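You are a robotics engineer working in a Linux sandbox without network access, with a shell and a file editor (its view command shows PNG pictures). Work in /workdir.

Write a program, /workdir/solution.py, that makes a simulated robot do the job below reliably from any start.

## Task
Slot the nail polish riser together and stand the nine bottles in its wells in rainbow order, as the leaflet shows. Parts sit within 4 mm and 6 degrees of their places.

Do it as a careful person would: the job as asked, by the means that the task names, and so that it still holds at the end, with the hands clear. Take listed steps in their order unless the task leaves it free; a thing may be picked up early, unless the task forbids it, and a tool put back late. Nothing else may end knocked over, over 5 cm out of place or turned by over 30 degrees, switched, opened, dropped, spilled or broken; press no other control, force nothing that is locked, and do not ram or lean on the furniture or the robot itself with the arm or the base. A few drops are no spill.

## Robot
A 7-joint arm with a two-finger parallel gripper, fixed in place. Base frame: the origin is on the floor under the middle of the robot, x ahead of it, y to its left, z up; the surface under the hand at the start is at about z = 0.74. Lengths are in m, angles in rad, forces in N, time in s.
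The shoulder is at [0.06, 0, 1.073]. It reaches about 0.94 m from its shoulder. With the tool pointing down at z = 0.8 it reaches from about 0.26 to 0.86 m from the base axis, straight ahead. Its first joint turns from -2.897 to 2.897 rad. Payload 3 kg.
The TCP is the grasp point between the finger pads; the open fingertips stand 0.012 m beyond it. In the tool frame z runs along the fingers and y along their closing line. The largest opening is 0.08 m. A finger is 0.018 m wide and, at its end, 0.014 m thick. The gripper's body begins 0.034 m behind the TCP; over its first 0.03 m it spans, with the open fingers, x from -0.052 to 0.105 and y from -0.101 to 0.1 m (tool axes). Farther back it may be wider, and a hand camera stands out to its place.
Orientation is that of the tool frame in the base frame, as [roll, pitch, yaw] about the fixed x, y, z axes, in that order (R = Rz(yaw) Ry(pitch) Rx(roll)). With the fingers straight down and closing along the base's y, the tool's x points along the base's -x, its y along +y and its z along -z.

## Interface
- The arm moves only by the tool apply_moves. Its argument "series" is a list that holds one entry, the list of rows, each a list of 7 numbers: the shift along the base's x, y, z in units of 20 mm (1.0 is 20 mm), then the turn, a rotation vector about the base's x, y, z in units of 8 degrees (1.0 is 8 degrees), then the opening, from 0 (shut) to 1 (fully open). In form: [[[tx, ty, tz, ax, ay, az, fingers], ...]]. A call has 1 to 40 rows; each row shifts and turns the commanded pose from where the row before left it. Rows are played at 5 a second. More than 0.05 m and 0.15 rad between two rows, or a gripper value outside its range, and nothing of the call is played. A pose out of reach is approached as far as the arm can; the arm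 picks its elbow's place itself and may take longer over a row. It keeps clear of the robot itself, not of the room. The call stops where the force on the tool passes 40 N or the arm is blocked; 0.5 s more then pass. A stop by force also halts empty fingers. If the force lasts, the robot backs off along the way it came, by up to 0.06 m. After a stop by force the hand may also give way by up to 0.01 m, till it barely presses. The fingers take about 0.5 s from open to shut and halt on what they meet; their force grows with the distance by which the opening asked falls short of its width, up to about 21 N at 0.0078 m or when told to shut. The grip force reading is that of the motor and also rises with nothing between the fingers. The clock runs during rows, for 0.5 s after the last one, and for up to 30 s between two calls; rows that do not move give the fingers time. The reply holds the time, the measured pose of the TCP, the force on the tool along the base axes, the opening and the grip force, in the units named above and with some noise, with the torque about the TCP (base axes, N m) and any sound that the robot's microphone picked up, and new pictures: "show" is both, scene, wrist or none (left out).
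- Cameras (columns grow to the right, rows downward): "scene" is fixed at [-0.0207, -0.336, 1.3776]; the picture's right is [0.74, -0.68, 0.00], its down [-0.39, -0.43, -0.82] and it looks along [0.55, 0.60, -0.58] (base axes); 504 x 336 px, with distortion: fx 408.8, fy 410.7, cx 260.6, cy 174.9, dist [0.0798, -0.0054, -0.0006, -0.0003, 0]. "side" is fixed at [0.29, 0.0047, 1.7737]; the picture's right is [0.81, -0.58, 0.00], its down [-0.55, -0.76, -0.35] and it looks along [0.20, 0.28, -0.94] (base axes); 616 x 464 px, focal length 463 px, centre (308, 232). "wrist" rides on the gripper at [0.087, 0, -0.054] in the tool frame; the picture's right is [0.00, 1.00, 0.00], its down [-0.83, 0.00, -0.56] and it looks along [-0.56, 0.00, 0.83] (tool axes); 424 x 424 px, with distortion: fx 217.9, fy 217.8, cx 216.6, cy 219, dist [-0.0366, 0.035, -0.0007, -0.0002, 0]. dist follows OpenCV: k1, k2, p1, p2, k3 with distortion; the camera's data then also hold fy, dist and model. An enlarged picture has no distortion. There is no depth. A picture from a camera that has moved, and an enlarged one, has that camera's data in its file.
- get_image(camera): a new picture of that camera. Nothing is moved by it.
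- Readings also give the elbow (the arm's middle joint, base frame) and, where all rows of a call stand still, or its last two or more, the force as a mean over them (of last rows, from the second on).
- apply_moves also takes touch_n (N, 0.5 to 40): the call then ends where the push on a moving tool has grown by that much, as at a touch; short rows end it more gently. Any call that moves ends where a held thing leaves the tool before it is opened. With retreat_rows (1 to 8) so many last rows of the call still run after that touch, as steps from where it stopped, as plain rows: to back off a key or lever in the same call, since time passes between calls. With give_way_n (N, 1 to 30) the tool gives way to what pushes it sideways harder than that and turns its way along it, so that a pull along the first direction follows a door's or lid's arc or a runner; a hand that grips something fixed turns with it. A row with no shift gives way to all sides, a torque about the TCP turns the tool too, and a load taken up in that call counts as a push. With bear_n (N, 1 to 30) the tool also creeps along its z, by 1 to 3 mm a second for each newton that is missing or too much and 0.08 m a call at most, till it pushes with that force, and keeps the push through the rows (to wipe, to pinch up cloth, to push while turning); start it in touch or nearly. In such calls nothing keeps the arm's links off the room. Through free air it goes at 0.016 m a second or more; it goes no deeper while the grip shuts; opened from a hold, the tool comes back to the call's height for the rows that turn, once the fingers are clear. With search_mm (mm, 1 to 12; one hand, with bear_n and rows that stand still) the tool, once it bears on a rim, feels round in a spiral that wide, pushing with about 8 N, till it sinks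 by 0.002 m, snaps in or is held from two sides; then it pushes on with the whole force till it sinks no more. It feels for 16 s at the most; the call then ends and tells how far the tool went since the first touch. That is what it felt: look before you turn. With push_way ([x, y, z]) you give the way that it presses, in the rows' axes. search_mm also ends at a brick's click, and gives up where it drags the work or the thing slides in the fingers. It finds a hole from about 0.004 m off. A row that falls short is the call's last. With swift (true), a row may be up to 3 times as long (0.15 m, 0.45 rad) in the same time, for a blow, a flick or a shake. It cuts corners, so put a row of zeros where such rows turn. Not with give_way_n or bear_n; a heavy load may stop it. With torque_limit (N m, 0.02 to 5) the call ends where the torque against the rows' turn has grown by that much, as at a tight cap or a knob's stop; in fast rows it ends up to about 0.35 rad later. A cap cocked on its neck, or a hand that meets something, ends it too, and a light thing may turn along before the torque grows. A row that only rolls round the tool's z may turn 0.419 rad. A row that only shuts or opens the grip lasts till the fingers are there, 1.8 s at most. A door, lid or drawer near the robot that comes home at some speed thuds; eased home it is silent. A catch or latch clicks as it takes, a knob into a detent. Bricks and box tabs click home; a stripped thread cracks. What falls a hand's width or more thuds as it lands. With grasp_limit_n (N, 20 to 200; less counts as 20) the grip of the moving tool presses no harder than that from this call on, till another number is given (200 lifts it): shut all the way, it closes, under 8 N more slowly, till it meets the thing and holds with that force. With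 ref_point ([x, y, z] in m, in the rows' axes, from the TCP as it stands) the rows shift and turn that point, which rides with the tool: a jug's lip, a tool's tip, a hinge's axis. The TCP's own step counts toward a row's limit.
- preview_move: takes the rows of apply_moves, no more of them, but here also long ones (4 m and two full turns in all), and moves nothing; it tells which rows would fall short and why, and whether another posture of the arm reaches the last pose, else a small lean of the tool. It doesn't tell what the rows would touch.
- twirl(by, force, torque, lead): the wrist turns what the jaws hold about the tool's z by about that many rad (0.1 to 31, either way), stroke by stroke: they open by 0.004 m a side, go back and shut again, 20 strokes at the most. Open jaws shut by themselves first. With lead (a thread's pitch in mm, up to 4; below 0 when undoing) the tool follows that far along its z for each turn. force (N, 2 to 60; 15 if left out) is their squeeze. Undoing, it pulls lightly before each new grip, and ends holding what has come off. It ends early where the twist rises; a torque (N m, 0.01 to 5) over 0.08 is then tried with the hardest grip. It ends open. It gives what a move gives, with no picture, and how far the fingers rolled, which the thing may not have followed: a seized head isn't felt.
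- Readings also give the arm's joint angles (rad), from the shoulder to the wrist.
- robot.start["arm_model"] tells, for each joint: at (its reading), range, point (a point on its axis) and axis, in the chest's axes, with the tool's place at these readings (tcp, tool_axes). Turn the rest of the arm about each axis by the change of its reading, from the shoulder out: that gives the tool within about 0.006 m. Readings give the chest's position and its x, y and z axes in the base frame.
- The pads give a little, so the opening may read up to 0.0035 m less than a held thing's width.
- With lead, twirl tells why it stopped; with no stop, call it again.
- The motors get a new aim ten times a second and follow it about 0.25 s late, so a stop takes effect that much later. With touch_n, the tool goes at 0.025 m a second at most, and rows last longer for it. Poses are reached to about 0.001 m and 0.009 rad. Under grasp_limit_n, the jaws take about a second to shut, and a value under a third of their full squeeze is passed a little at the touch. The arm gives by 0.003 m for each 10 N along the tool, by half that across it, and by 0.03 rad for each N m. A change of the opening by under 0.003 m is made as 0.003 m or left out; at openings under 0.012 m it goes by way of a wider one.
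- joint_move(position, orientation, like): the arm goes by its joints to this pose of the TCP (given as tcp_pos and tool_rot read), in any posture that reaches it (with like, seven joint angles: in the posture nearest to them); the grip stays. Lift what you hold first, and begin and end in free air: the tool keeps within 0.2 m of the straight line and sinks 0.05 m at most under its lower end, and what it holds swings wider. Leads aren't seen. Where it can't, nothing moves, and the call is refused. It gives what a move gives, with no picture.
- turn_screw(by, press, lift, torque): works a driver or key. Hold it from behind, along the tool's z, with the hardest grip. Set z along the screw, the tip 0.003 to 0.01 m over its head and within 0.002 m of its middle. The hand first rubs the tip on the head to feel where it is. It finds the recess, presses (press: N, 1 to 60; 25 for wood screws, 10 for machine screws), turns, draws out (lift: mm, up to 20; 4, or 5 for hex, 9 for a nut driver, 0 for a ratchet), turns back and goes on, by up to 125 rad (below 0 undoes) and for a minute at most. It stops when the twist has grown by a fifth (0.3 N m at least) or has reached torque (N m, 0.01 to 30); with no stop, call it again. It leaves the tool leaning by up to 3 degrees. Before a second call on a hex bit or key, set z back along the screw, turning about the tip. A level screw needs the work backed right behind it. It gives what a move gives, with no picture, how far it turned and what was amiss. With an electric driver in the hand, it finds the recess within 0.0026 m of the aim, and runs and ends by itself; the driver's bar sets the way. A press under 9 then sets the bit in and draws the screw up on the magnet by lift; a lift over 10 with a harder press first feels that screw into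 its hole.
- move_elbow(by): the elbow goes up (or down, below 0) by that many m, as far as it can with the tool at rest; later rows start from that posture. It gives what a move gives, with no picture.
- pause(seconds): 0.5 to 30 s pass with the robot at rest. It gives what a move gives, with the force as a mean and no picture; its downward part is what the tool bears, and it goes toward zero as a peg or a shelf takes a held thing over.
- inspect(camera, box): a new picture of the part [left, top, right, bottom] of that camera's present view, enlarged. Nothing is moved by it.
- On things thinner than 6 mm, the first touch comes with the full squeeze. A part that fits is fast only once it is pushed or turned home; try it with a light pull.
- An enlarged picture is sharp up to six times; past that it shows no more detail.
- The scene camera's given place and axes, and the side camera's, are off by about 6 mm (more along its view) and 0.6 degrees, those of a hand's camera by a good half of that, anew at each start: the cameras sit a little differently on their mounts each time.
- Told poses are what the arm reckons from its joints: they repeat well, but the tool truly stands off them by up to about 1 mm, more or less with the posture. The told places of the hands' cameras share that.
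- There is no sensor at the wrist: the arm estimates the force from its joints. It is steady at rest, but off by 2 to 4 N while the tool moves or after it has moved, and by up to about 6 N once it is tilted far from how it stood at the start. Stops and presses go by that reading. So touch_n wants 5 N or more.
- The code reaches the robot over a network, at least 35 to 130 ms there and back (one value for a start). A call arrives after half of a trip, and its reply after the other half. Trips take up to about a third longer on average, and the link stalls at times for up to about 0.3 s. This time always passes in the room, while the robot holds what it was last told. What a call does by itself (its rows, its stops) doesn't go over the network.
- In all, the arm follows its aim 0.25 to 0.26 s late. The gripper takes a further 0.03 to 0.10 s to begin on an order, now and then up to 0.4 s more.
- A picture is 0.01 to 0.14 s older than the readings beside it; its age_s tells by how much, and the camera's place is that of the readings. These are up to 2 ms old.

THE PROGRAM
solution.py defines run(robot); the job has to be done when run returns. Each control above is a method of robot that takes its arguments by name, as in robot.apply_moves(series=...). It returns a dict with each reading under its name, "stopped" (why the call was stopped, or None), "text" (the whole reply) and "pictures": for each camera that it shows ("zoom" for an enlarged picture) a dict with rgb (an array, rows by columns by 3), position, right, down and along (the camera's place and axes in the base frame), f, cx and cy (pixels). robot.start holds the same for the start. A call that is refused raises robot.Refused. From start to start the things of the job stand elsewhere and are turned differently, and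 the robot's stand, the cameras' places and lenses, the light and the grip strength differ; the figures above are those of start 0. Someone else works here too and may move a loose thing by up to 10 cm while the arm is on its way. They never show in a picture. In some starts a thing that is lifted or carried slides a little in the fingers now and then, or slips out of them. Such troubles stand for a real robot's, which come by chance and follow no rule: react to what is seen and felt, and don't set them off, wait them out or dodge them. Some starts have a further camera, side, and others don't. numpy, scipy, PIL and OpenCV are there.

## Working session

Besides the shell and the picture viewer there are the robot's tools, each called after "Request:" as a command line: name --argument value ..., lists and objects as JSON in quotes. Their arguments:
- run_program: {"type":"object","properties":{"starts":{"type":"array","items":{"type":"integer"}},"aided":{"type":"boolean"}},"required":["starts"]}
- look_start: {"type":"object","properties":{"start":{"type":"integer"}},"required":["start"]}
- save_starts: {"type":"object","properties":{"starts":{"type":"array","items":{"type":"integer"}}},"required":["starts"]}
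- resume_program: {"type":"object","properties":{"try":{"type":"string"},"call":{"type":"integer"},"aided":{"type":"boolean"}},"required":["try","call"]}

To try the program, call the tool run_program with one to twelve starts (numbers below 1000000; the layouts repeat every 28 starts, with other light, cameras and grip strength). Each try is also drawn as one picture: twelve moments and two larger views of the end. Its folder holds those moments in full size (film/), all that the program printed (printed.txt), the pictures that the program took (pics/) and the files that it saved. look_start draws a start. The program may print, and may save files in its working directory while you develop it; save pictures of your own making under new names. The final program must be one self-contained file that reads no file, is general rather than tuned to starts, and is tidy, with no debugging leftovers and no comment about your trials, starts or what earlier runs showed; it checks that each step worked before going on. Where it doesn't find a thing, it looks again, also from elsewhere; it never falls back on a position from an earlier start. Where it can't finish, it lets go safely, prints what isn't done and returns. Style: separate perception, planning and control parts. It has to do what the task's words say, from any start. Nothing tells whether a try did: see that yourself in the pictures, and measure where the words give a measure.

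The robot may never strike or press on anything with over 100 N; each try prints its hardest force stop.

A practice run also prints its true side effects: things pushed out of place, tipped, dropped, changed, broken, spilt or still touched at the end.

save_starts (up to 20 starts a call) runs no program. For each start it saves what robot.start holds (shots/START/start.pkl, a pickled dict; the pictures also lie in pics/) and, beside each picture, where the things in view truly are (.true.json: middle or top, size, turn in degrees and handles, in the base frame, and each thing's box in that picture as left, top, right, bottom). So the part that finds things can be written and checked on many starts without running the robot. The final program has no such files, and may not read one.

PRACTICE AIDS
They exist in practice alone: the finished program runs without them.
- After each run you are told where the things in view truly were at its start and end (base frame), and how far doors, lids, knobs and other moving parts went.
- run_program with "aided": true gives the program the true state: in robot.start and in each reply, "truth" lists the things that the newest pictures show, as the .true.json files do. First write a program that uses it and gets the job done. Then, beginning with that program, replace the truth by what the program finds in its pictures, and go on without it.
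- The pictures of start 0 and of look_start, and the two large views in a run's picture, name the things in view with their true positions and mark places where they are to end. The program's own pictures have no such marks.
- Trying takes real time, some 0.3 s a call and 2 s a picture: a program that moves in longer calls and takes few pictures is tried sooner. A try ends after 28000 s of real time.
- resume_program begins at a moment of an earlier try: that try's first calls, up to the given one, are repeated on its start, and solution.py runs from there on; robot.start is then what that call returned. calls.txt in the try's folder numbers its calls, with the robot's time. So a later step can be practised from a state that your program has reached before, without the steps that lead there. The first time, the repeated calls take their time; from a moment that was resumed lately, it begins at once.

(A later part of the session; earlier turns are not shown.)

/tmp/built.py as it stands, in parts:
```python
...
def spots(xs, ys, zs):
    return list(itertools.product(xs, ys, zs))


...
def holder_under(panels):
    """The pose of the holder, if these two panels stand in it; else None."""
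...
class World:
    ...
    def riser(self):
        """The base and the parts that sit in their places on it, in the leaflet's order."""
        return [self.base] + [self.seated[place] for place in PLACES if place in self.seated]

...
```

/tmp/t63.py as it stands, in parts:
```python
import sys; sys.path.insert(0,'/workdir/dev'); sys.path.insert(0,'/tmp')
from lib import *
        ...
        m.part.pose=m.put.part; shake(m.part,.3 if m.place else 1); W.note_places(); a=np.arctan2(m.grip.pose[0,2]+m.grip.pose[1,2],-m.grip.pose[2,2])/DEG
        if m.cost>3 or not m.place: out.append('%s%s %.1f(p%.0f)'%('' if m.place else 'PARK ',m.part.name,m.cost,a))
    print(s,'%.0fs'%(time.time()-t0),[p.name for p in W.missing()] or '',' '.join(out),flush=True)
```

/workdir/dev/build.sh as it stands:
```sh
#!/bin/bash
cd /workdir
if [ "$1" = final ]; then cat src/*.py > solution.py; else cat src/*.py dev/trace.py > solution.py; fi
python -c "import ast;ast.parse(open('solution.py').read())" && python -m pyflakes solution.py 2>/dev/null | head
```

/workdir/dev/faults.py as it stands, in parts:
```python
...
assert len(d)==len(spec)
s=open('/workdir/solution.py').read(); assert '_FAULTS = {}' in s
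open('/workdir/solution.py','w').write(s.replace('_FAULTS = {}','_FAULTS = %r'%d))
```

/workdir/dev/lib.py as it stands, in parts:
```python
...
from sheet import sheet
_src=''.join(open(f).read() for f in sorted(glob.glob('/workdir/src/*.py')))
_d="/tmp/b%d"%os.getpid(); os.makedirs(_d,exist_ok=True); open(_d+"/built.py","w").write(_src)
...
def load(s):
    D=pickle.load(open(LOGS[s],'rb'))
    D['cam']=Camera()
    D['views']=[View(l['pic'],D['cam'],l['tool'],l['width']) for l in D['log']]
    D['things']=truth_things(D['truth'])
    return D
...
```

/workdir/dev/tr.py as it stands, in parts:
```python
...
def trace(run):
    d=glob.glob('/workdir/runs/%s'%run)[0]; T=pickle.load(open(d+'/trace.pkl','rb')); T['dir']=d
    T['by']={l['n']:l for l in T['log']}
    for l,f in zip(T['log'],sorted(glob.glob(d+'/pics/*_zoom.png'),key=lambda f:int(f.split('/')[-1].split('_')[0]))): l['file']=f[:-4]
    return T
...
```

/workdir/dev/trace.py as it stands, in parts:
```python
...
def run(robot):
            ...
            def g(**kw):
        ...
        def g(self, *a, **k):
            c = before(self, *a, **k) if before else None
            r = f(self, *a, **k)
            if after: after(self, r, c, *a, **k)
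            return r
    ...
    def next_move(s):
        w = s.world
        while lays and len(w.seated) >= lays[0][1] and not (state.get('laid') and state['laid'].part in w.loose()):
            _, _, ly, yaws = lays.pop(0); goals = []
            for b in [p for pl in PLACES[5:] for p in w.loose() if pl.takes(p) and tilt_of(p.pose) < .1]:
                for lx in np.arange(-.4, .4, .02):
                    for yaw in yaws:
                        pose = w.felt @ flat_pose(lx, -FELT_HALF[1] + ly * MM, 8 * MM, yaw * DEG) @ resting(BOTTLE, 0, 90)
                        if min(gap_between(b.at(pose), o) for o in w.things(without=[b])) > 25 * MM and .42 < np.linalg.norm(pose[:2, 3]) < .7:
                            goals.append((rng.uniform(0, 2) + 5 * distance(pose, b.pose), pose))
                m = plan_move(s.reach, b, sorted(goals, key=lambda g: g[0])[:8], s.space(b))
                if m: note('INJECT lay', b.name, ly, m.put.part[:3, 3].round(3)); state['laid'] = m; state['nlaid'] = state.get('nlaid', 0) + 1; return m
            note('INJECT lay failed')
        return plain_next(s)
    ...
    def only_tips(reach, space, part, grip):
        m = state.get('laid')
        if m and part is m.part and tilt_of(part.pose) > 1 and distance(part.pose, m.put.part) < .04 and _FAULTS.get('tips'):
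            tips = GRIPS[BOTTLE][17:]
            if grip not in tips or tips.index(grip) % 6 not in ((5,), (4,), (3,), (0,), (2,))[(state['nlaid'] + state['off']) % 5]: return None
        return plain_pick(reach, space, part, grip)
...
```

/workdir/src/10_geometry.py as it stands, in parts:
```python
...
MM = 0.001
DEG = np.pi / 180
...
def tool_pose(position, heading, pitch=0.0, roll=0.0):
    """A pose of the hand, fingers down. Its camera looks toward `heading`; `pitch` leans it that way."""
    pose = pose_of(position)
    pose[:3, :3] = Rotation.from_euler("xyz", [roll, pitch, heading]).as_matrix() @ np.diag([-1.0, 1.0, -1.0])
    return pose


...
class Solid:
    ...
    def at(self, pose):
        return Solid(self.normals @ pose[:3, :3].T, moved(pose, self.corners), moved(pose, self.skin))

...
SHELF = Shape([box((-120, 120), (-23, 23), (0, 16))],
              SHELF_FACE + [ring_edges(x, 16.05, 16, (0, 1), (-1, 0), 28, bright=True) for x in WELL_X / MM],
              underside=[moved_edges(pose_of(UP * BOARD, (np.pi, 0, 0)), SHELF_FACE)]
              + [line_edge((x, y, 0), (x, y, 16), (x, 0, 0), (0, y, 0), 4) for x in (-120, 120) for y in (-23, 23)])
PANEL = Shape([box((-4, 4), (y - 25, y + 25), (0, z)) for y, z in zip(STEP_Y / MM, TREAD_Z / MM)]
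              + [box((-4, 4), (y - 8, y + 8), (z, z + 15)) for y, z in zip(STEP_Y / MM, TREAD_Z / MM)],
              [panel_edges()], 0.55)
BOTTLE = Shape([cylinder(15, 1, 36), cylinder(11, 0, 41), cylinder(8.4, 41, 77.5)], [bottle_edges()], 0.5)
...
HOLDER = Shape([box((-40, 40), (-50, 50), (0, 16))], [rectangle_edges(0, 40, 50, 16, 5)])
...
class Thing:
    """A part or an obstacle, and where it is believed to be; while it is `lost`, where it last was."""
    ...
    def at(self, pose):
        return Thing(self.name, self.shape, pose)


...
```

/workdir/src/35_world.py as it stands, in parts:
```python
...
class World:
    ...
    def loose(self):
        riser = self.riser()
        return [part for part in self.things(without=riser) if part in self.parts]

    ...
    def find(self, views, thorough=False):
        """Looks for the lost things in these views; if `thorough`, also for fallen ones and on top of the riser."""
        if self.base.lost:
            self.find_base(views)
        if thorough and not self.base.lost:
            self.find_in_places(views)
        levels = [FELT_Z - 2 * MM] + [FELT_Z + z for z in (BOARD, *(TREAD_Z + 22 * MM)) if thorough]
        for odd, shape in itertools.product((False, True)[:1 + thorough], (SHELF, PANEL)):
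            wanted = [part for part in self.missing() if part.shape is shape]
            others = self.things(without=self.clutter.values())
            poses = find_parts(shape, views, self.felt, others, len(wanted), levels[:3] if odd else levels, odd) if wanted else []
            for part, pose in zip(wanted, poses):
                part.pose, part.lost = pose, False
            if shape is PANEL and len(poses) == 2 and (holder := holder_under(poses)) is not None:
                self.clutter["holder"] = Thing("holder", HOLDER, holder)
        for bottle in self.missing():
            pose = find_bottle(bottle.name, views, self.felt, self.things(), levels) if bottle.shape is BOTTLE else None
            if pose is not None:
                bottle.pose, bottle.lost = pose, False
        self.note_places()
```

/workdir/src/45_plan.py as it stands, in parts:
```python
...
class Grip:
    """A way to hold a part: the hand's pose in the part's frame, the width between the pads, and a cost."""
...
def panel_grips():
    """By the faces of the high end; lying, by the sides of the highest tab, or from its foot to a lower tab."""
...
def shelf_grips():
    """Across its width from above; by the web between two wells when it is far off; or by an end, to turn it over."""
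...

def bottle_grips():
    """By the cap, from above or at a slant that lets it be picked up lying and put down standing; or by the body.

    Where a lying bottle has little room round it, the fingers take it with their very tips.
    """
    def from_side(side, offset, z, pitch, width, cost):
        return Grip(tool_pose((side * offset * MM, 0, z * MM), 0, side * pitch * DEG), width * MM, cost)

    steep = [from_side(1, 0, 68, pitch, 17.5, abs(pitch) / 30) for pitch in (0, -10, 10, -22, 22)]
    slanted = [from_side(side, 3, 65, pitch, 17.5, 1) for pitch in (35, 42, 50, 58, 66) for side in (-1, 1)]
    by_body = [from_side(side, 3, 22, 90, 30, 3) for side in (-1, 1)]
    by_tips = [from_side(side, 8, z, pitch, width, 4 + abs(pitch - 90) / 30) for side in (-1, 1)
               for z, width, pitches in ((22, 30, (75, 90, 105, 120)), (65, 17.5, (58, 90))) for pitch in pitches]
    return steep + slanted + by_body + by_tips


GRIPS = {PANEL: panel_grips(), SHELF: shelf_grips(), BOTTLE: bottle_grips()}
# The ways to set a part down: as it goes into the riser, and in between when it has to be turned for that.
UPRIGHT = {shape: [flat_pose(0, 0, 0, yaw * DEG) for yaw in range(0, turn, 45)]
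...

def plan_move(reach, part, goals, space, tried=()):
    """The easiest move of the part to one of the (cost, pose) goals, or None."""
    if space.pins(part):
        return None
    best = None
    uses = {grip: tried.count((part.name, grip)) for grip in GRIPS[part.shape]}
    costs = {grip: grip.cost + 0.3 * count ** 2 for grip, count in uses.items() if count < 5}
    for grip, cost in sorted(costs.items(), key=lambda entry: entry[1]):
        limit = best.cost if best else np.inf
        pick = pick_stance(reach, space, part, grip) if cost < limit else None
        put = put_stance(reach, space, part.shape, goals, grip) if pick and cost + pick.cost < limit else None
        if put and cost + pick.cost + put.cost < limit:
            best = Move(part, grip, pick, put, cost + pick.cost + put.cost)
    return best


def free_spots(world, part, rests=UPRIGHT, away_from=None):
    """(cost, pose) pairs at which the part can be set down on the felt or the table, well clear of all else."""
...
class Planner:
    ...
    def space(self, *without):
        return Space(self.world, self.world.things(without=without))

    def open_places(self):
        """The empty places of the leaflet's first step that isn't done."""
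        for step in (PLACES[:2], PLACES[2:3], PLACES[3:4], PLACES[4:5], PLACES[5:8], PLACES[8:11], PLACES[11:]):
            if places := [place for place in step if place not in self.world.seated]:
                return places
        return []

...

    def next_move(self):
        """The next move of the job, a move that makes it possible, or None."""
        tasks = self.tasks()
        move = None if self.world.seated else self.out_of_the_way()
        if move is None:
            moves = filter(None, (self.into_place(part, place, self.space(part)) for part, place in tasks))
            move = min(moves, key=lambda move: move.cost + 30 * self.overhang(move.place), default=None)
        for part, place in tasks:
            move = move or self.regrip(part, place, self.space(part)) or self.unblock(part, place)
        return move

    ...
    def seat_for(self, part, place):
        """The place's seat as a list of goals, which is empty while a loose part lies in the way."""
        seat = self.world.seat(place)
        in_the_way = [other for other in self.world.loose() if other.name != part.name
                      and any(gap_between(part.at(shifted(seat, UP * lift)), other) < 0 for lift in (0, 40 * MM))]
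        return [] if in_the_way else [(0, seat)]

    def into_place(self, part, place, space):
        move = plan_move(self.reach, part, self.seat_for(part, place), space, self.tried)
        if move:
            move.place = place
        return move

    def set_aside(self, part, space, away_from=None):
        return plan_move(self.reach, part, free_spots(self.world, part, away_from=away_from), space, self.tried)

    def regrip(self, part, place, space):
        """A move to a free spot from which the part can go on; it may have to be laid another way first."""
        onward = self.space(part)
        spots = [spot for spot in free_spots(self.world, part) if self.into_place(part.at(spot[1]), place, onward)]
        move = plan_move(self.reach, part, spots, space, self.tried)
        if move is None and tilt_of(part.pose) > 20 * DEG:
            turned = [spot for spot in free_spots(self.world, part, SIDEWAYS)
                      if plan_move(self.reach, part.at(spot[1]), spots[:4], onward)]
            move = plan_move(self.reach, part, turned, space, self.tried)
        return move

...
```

```bash
cd /workdir; head -12 runs/047_start207/trace.txt | cut -c1-200; cat > /tmp/t85.py <<'EOF'
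import sys,glob,pickle,numpy as np
np.set_printoptions(precision=1,suppress=True)
for d in sorted(glob.glob('/workdir/runs/04[67]_*'))+sorted(glob.glob('/workdir/runs/0[34]*_*')):
    try: T=pickle.load(open(d+'/trace.pkl','rb'))
    except Exception as e: continue
    for l in T['log']:
        P=[(p,lost) for n,p,lost in l['world']['things'] if n.startswith('panel')]
        if not all(x[1] for x in P):
            off=np.linalg.inv(P[0][0])@P[1][0]
            print(d.split('/')[-1],l['n'],[x[1] for x in P],off[:3,3]*1000,[float(np.degrees(np.arccos(p[0][2,2])).round(1)) for p in P],'holder' in l['world']['clutter']); break
EOF
python /tmp/t85.py | awk '!s[$1]++'
```

```text
  16    34   riser True m 0.99 n 1150 [-1.6 -1.  -0.1  0.1  0.1  0.4] err [-0.3  0.8 -0.3] tilt 0.1/0
  16    34 find -> missing ['panel 2']
  18    52 JOINT MOVE [ 0.75 -0.06  0.4   2.11  0.03  1.09  0.08] -> [ 1.06 -0.05  0.1   2.1   0.01  1.09  0.09] None [0.1 0.2 0.1] held None
  22    61   riser True m 0.97 n 877 [-0.2 -0.2  0.1  0.1  0.  -0. ] err [-0.3  0.5 -0.1] tilt 0.1/0
  22    61 find -> missing []
  22    61 surveyed; mount [-3.1 -1.   1.7 -0.1  0.2 -0.3] real 191s
  22    61 PICK panel 1 -> left panel cost 0.4 at [0.557 0.316 0.802] tilt 0 pick [45. -0.  0.] put [132.  -0.  -0.] open 16 grip 0 real 207s
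  24    84   measure panel 1 True m 0.88 n 187 [-0.  -0.  -0.4 -0.  -0.1 -0.1] err [-0.1  0.6 -1.3] tilt 0.1/0
  26    89   measure panel 1 True m 0.88 n 145 [ 0.3 -0.2  0.3  0.2 -0.3 -0.2] err [-0.2  0.3 -1. ] tilt 0.3/0
  28    92 PUT panel 1 -> left panel
  30    97   hold True m 0.87 n 117 [ 0.8 -0.   0.2  0.1 -0.2  0. ] err [-0.5  0.6 -1.5] tilt 0.2/0
  30    97   riser True m 1.00 n 66 [ 0.4 -0.2 -0.4 -0.1  0.2  0.1] err [ 0.1  0.7 -0.6] tilt 0.1/0
046_start192 22 [False, False] [49.3  0.9 -2.2] [0.7, 1.3] True
046_start197 22 [False, False] [48.7  0.7  0.6] [0.4, 1.7] True
046_start200 22 [False, False] [-48.4  -0.8   0.3] [1.8, 0.8] True
046_start207 20 [False, False] [-48.4  -0.8   0.2] [1.8, 0.7] True
047_start196 18 [False, False] [48.8  1.1 -2. ] [0.8, 1.0] True
047_start197 22 [False, False] [48.9  0.9  0.3] [0.2, 1.5] True
047_start203 18 [False, False] [48.6  0.9  1.3] [0.4, 1.8] True
047_start207 20 [False, True] [-369.8   73.    -7.4] [0.8, 0.0] False
030_start135 18 [False, False] [-48.6  -1.7  -0.5] [2.6, 0.4] True
030_start136 18 [False, False] [-49.1  -0.9   2.3] [1.1, 0.5] True
030_start137 18 [False, False] [-48.4  -1.   -0.9] [2.6, 0.7] True
030_start138 18 [False, False] [-48.5  -0.8  -1. ] [2.0, 0.2] True
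030_start139 22 [False, False] [-48.5  -0.    1.5] [1.4, 0.8] True
030_start143 20 [False, False] [-48.7  -1.4  -0.4] [1.9, 0.1] True
030_start146 18 [False, False] [-48.6  -1.2  -0.3] [1.7, 0.4] True
030_start148 18 [False, False] [48.9  0.4 -1.7] [0.5, 1.2] True
030_start150 22 [False, False] [-48.6  -1.4  -0.9] [2.3, 0.3] True
030_start153 20 [False, False] [-48.7  -1.6  -0.7] [2.7, 0.4] True
030_start157 20 [False, False] [48.8  0.6 -1.8] [0.7, 1.1] True
030_start162 18 [False, False] [48.8  0.7 -0.7] [0.9, 1.5] True
031_start170 18 [False, False] [48.8  0.5 -1.8] [0.6, 0.9] True
031_start179 20 [False, False] [-48.8  -1.5   0.2] [2.2, 0.4] True
033_start169 20 [False, False] [-48.6  -1.4   0. ] [2.3, 0.2] True
033_start170 18 [False, False] [48.8  0.5 -0.8] [0.7, 1.3] True
033_start179 20 [False, False] [-48.6  -2.   -0.5] [2.7, 0.2] True
034_start180 20 [False, False] [-48.5  -1.2  -0.8] [2.1, 0.2] True
034_start181 24 [False, False] [-48.6  -0.5  -0.1] [1.6, 0.4] True
034_start182 18 [False, False] [-48.5  -1.   -0.3] [1.8, 0.5] True
034_start186 22 [False, False] [-48.2  -1.   -1.4] [1.7, 0.1] True
041_start179 20 [False, False] [-48.8  -2.2  -0.3] [2.7, 0.3] True
041_start180 24 [False, False] [-48.6  -1.2  -0.5] [2.0, 0.3] True
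041_start181 24 [False, False] [-48.1   1.1  -0.9] [1.2, 0.7] True
041_start182 18 [False, False] [48.6  1.   0.9] [0.5, 1.7] True
041_start191 22 [False, False] [48.9  0.6 -1.6] [0.8, 1.2] True
042_start196 18 [False, False] [-49.1  -0.6   2. ] [1.3, 0.5] True
042_start197 22 [False, False] [48.3  0.2  1.3] [0.6, 1.9] True
042_start199 18 [False, False] [48.8  1.2  0.1] [0.5, 0.9] True
042_start203 18 [False, False] [48.8  0.7  0.3] [0.4, 1.4] True
044_start207 20 [False, False] [48.8  1.1 -0.3] [0.7, 1.7] True
```

```bash
cd /workdir; python - <<'EOF'
def sub(f,a,b):
    s=open(f).read(); assert s.count(a)==1,(f,a,s.count(a)); open(f,'w').write(s.replace(a,b))
sub('src/35_world.py','''            if shape is PANEL and len(poses) == 2 and (holder := holder_under(poses)) is not None:
                self.clutter["holder"] = Thing("holder", HOLDER, holder)
''','''        panels = [part.pose for part in self.loose() if part.shape is PANEL]
        if "holder" not in self.clutter and len(panels) == 2 and (holder := holder_under(panels)) is not None:
            self.clutter["holder"] = Thing("holder", HOLDER, holder)
''')
sub('src/45_plan.py','spots[:4], onward)]','spots[:4], onward, self.tried)]')
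s=open('dev/trace.py').read()
import re
s=re.sub(r"_FAULTS = \{.*\}\n","_FAULTS = {}\n",s,count=1)
open('dev/trace.py','w').write(s)
EOF
grep -n "_FAULTS =" dev/trace.py; diff -r /tmp/src_042 src; export OMP_NUM_THREADS=1 OPENBLAS_NUM_THREADS=1; (timeout 560 python /tmp/t63.py 3 $(seq 0 13) > /tmp/o63a.txt 2>&1 &) ; timeout 560 python /tmp/t63.py 3 $(seq 14 27) > /tmp/o63b.txt 2>&1; sleep 15; cat /tmp/o63a.txt /tmp/o63b.txt | cut -c1-220
```

```text
7:_FAULTS = {}
diff -r /tmp/src_042/10_geometry.py src/10_geometry.py
304c304
<     fingers = [box(xs, sorted((side * inner, side * (inner + thickness))), zs, 50)
---
>     fingers = [box(xs, sorted((side * inner, side * (inner + thickness))), zs, 7)
diff -r /tmp/src_042/35_world.py src/35_world.py
67a68,71
>     def headroom(self, points):
>         """How high the lowest of these points is above the floor, the felt's edge being taken a little farther out."""
>         return (points[:, 2] - np.where(self.felt_inset(points) > -5 * MM, FELT_Z, TABLE_Z)).min()
> 
269,270c273,275
<             if shape is PANEL and len(poses) == 2 and (holder := holder_under(poses)) is not None:
<                 self.clutter["holder"] = Thing("holder", HOLDER, holder)
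---
>         panels = [part.pose for part in self.loose() if part.shape is PANEL]
>         if "holder" not in self.clutter and len(panels) == 2 and (holder := holder_under(panels)) is not None:
>             self.clutter["holder"] = Thing("holder", HOLDER, holder)
diff -r /tmp/src_042/45_plan.py src/45_plan.py
21,22c21,22
<         corners = moved(tool, np.vstack([solid.corners for solid in solids]))
<         if room_at(corners, self.world.floor).min() < 0.9 * MM:
---
>         skin = moved(tool, np.vstack([solid.skin for solid in solids]))
>         if self.world.headroom(skin) < 0.9 * MM:
27c27
<         return min(*gaps, room_at(corners, [self.world.leaflet]).min() - 8 * MM)
---
>         return min(*gaps, room_at(skin, [self.world.leaflet]).min() - 8 * MM)
92,97c92,104
<     """By the cap, from above or at a slant that lets it be picked up lying and put down standing; or by the body."""
<     steep = [Grip(tool_pose((0, 0, 68 * MM), 0, pitch * DEG), 17.5 * MM, abs(pitch) / 30) for pitch in (0, -10, 10, -22, 22)]
<     slanted = [Grip(tool_pose((np.sign(pitch) * 3 * MM, 0, 65 * MM), 0, pitch * DEG), 17.5 * MM, 1)
<                for pitch in (-35, 35, -42, 42, -50, 50, -58, 58, -66, 66)]
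<     by_body = [Grip(tool_pose((side * 3 * MM, 0, 22 * MM), 0, side * 90 * DEG), 30 * MM, 3) for side in (-1, 1)]
<     return steep + slanted + by_body
---
>     """By the cap, from above or at a slant that lets it be picked up lying and put down standing; or by the body.
> 
>     Where a lying bottle has little room round it, the fingers take it with their very tips.
>     """
>     def from_side(side, offset, z, pitch, width, cost):
>         return Grip(tool_pose((side * offset * MM, 0, z * MM), 0, side * pitch * DEG), width * MM, cost)
> 
>     steep = [from_side(1, 0, 68, pitch, 17.5, abs(pitch) / 30) for pitch in (0, -10, 10, -22, 22)]
>     slanted = [from_side(side, 3, 65, pitch, 17.5, 1) for pitch in (35, 42, 50, 58, 66) for side in (-1, 1)]
>     by_body = [from_side(side, 3, 22, 90, 30, 3) for side in (-1, 1)]
>     by_tips = [from_side(side, 8, z, pitch, width, 4 + abs(pitch - 90) / 30) for side in (-1, 1)
>                for z, width, pitches in ((22, 30, (75, 90, 105, 120)), (65, 17.5, (58, 90))) for pitch in pitches]
>     return steep + slanted + by_body + by_tips
182c189,190
<     costs = {grip: grip.cost + 0.3 * tried.count((part.name, grip)) ** 2 for grip in GRIPS[part.shape]}
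---
>     uses = {grip: tried.count((part.name, grip)) for grip in GRIPS[part.shape]}
>     costs = {grip: grip.cost + 0.3 * count ** 2 for grip, count in uses.items() if count < 5}
234c242
<         self.tried = []     # the (part name, grip) pairs used so far; the same again costs more
---
>         self.tried = []     # the (part name, grip) pairs used so far; the same again costs more, and is given up in the end
290c298
<                       if plan_move(self.reach, part.at(spot[1]), spots[:4], onward)]
---
>                       if plan_move(self.reach, part.at(spot[1]), spots[:4], onward, self.tried)]
0 21s  
1 29s  
2 22s  
3 16s  
4 41s  shelf 2 3.3(p24) PARK yellow 7.3(p75)
5 23s  
6 29s  shelf 2 4.8(p-24)
7 19s  
8 40s  PARK pink 2.3(p-10) blue 4.0(p58)
9 25s  
14 26s  blue 3.4(p50)
15 21s  
16 20s  
17 13s  pink 4.7(p-66)
18 13s  shelf 2 3.9(p-36)
19 16s  shelf 1 4.8(p-24)
20 12s  shelf 3 3.7(p-24)
21 16s  
22 24s  purple 6.1(p-66)
23 19s  shelf 1 4.9(p-36)
24 28s  
25 20s  
26 16s  
27 15s  
```

```bash
cd /workdir; cat /tmp/o63a.txt | tail -4; sed "s#/workdir/src/\*.py#/tmp/src_042/*.py#" dev/lib.py > /tmp/lib_old.py; mkdir -p /tmp/old; cp /tmp/lib_old.py /tmp/old/lib.py; sed "s#sys.path.insert(0,'/workdir/dev'); sys.path.insert(0,'/tmp')#sys.path.insert(0,'/tmp'); sys.path.insert(0,'/tmp/old')#" /tmp/t63.py > /tmp/t63old.py; for f in /tmp/t63.py /tmp/t63old.py; do sed -i "s/(p%.0f)'%('' if m.place else 'PARK ',m.part.name,m.cost,a)/(p%.0f g%d r%.0f)'%('' if m.place else 'PARK ',m.part.name,m.cost,a,GRIPS[m.part.shape].index(m.grip),tool_angles(m.pick.tool)[2]\/DEG)/" $f; done; export OMP_NUM_THREADS=1 OPENBLAS_NUM_THREADS=1; (for k in 3 4 5; do timeout 180 python /tmp/t63old.py $k 4 8 14 17 22; done > /tmp/o63a.txt 2>&1 &) ; for k in 3 4 5; do timeout 180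 python /tmp/t63.py $k 4 8 14 17 22; done > /tmp/o63b.txt 2>&1; sleep 10; echo OLD; cat /tmp/o63a.txt; echo NEW; cat /tmp/o63b.txt | cut -c1-220
```

```text
7 19s  
8 40s  PARK pink 2.3(p-10) blue 4.0(p58)
9 25s  
10 17s  
OLD
4 93s  shelf 2 3.3(p24 g24 r3) PARK teal 0.9(p0 g0 r-0) PARK yellow 4.1(p90 g15 r0)
8 35s  PARK pink 2.3(p-10 g2 r-3) blue 4.0(p58 g11 r0)
14 21s  blue 3.4(p50 g9 r0)
17 14s  pink 4.7(p-66 g14 r0)
4 68s  shelf 2 3.2(p24 g24 r2) PARK teal 0.9(p0 g0 r0) PARK yellow 4.0(p90 g15 r0)
8 33s  PARK pink 2.1(p-10 g2 r-0) blue 4.5(p66 g13 r-0)
14 19s  
17 12s  pink 3.6(p-66 g14 r0)
22 26s  purple 6.1(p-66 g14 r16)
4 62s  shelf 2 3.4(p24 g24 r2) PARK teal 1.0(p0 g0 r-0) PARK yellow 4.1(p90 g15 r0)
8 32s  PARK pink 2.1(p-22 g4 r0) blue 4.5(p66 g13 r-0)
14 19s  
17 13s  pink 4.8(p-66 g14 r0)
NEW
4 72s  shelf 2 3.3(p24 g24 r3) PARK yellow 7.3(p75 g17 r15)
8 44s  PARK pink 2.3(p-10 g2 r-3) blue 4.0(p58 g11 r0)
14 23s  blue 3.4(p50 g9 r0)
17 15s  pink 4.7(p-66 g14 r0)
22 25s  purple 6.1(p-66 g14 r16)
4 45s  shelf 2 3.2(p24 g24 r2) PARK yellow 8.2(p75 g17 r15)
8 38s  PARK pink 2.1(p-10 g2 r-0) blue 4.5(p66 g13 r-0)
14 21s  
17 14s  pink 3.6(p-66 g14 r0)
22 27s  purple 6.1(p-66 g14 r16)
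4 39s  shelf 2 3.4(p24 g24 r2) PARK yellow 7.1(p75 g17 r0)
8 38s  PARK pink 2.1(p-22 g4 r0) blue 4.5(p66 g13 r-0)
14 20s  
17 14s  pink 4.8(p-66 g14 r0)
22 32s  PARK purple 10.5(p58 g21 r17)
```

```bash
cd /workdir; python - <<'EOF'
def sub(f,a,b):
    s=open(f).read(); assert s.count(a)==1,(f,a,s.count(a)); open(f,'w').write(s.replace(a,b))
f='src/45_plan.py'
s=open(f).read()
i=s.index('def bottle_grips():'); j=s.index('# The ways to set a part down')
s=s[:i]+'''def bottle_grip(side, offset, z, pitch, width, cost):
    """A grip from this side at this height, `offset` short of the bottle's axis; in mm and degrees."""
    return Grip(tool_pose((side * offset * MM, 0, z * MM), 0, side * pitch * DEG), width * MM, cost)


def bottle_grips():
    """By the cap, from above or at a slant that lets it be picked up lying and put down standing; or by the body."""
    steep = [bottle_grip(1, 0, 68, pitch, 17.5, abs(pitch) / 30) for pitch in (0, -10, 10, -22, 22)]
    slanted = [bottle_grip(side, 3, 65, pitch, 17.5, 1) for pitch in (35, 42, 50, 58, 66) for side in (-1, 1)]
    by_body = [bottle_grip(side, 3, 22, 90, 30, 3) for side in (-1, 1)]
    return steep + slanted + by_body


def shallow_bottle_grips():
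    """With the very tips of the fingers, for a bottle that lies beside the felt's edge or the riser."""
    return [bottle_grip(side, 7.5, z, pitch, width, 4 + abs(pitch - 90) / 20) for side in (-1, 1)
            for z, width, pitches in ((22, 30, (75, 90, 105, 120)), (65, 17.5, (58, 90))) for pitch in pitches]


GRIPS = {PANEL: panel_grips(), SHELF: shelf_grips(), BOTTLE: bottle_grips()}
ALL_GRIPS = {**GRIPS, BOTTLE: GRIPS[BOTTLE] + shallow_bottle_grips()}
'''+s[j:]
open(f,'w').write(s)
sub(f,'''def plan_move(reach, part, goals, space, tried=()):
    """The easiest move of the part to one of the (cost, pose) goals, or None."""''','''def plan_move(reach, part, goals, space, costs):
    """The easiest move of the part to one of the (cost, pose) goals, given the cost of each grip; or None."""''')
sub(f,'''    uses = {grip: tried.count((part.name, grip)) for grip in GRIPS[part.shape]}
    costs = {grip: grip.cost + 0.3 * count ** 2 for grip, count in uses.items() if count < 5}
''','')
sub(f,'''        self.tried = []     # the (part name, grip) pairs used so far; the same again costs more, and is given up in the end
''','''        self.grips = GRIPS
        self.tried = []     # the (part name, grip) pairs used so far
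''')
sub(f,'''    def open_places(self):''','''    def move_to(self, part, goals, space):
        """As `plan_move`. A grip costs more each time that it is used on a part again, and is given up in the end."""
        uses = {grip: self.tried.count((part.name, grip)) for grip in self.grips[part.shape]}
        costs = {grip: grip.cost + 0.3 * count ** 2 for grip, count in uses.items() if count < 5}
        return plan_move(self.reach, part, goals, space, costs)

    def open_places(self):''')
sub(f,'''    def next_move(self):
        """The next move of the job, a move that makes it possible, or None."""
        tasks = self.tasks()
''','''    def next_move(self):
        """The next move of the job, a move that makes it possible, or None. Shallow grips are the last resort."""
        return self.move_with(GRIPS) or self.move_with(ALL_GRIPS)

    def move_with(self, grips):
        self.grips, tasks = grips, self.tasks()
''')
sub(f,'plan_move(self.reach, part, self.seat_for(part, place), space, self.tried)','self.move_to(part, self.seat_for(part, place), space)')
sub(f,'plan_move(self.reach, part, free_spots(self.world, part, away_from=away_from), space, self.tried)','self.move_to(part, free_spots(self.world, part, away_from=away_from), space)')
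sub(f,'plan_move(self.reach, part, spots, space, self.tried)','self.move_to(part, spots, space)')
sub(f,'plan_move(self.reach, part.at(spot[1]), spots[:4], onward, self.tried)','self.move_to(part.at(spot[1]), spots[:4], onward)')
sub(f,'plan_move(self.reach, part, turned, space, self.tried)','self.move_to(part, turned, space)')
t='dev/trace.py'
sub(t,"plan_move(s.reach, b, sorted(goals, key=lambda g: g[0])[:8], s.space(b))","s.move_to(b, sorted(goals, key=lambda g: g[0])[:8], s.space(b))")
sub(t,"GRIPS[m.part.shape].index(m.grip)","ALL_GRIPS[m.part.shape].index(m.grip)")
sub(t,"tips = GRIPS[BOTTLE][17:]","tips = ALL_GRIPS[BOTTLE][17:]")
EOF
grep -n "plan_move\|self.tried" src/*.py; sed -i 's/,GRIPS\[m.part.shape\].index/,ALL_GRIPS[m.part.shape].index/' /tmp/t63.py
export OMP_NUM_THREADS=1 OPENBLAS_NUM_THREADS=1; (for k in 3 4 5; do timeout 185 python /tmp/t63.py $k 4 8; done > /tmp/o63a.txt 2>&1 &) ; for k in 3 4 5 6 7; do timeout 110 python /tmp/t63.py $k 22 17; done > /tmp/o63b.txt 2>&1; sleep 10; cat /tmp/o63a.txt; cat /tmp/o63b.txt | cut -c1-220
```

```text
src/45_plan.py:188:def plan_move(reach, part, goals, space, costs):
src/45_plan.py:245:        self.tried = []     # the (part name, grip) pairs used so far
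src/45_plan.py:251:        """As `plan_move`. A grip costs more each time that it is used on a part again, and is given up in the end."""
src/45_plan.py:252:        uses = {grip: self.tried.count((part.name, grip)) for grip in self.grips[part.shape]}
src/45_plan.py:254:        return plan_move(self.reach, part, goals, space, costs)
4 69s  shelf 2 3.3(p24 g24 r3) PARK teal 0.9(p0 g0 r-0) PARK yellow 4.1(p90 g15 r0)
8 39s  PARK pink 2.3(p-10 g2 r-3) blue 4.0(p58 g11 r0)
4 72s  shelf 2 3.2(p24 g24 r2) PARK teal 0.9(p0 g0 r0) PARK yellow 4.0(p90 g15 r0)
8 36s  PARK pink 2.1(p-10 g2 r-0) blue 4.5(p66 g13 r-0)
22 22s  purple 6.1(p-66 g14 r16)
17 14s  pink 4.7(p-66 g14 r0)
22 27s  purple 6.1(p-66 g14 r16)
17 15s  pink 3.6(p-66 g14 r0)
22 47s  PARK purple 4.1(p90 g15 r0) purple 3.5(p-66 g14 r0)
17 14s  pink 4.8(p-66 g14 r0)
22 21s  purple 6.4(p-66 g14 r16)
17 14s  pink 3.6(p-66 g14 r0)
22 49s  PARK purple 4.2(p90 g15 r0) purple 3.6(p-66 g14 r0)
17 34s  PARK pink 4.4(p-90 g16 r-0) pink 5.2(p-66 g14 r0)
```

```bash
cd /workdir; pkill -f t63.py; dev/build.sh final; wc -l solution.py; awk 'length>130' solution.py | head; cp solution.py /tmp/final_048.py; rm -rf /tmp/src_048; cp -r src /tmp/src_048; python - <<'EOF'
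import ast,re
src=open('/workdir/solution.py').read(); t=ast.parse(src)
names=[n.name for n in ast.walk(t) if isinstance(n,(ast.FunctionDef,ast.ClassDef))]+[x.id for n in t.body if isinstance(n,ast.Assign) for tt in n.targets for x in ast.walk(tt) if isinstance(x,ast.Name)]
print([n for n in names if len(re.findall(r'\b'+n+r'\b',src))<2])
exec(compile(src,'s','exec'),{'__name__':'__main__'})
EOF
```

```text
2193 solution.py
['run', '__len__']
```

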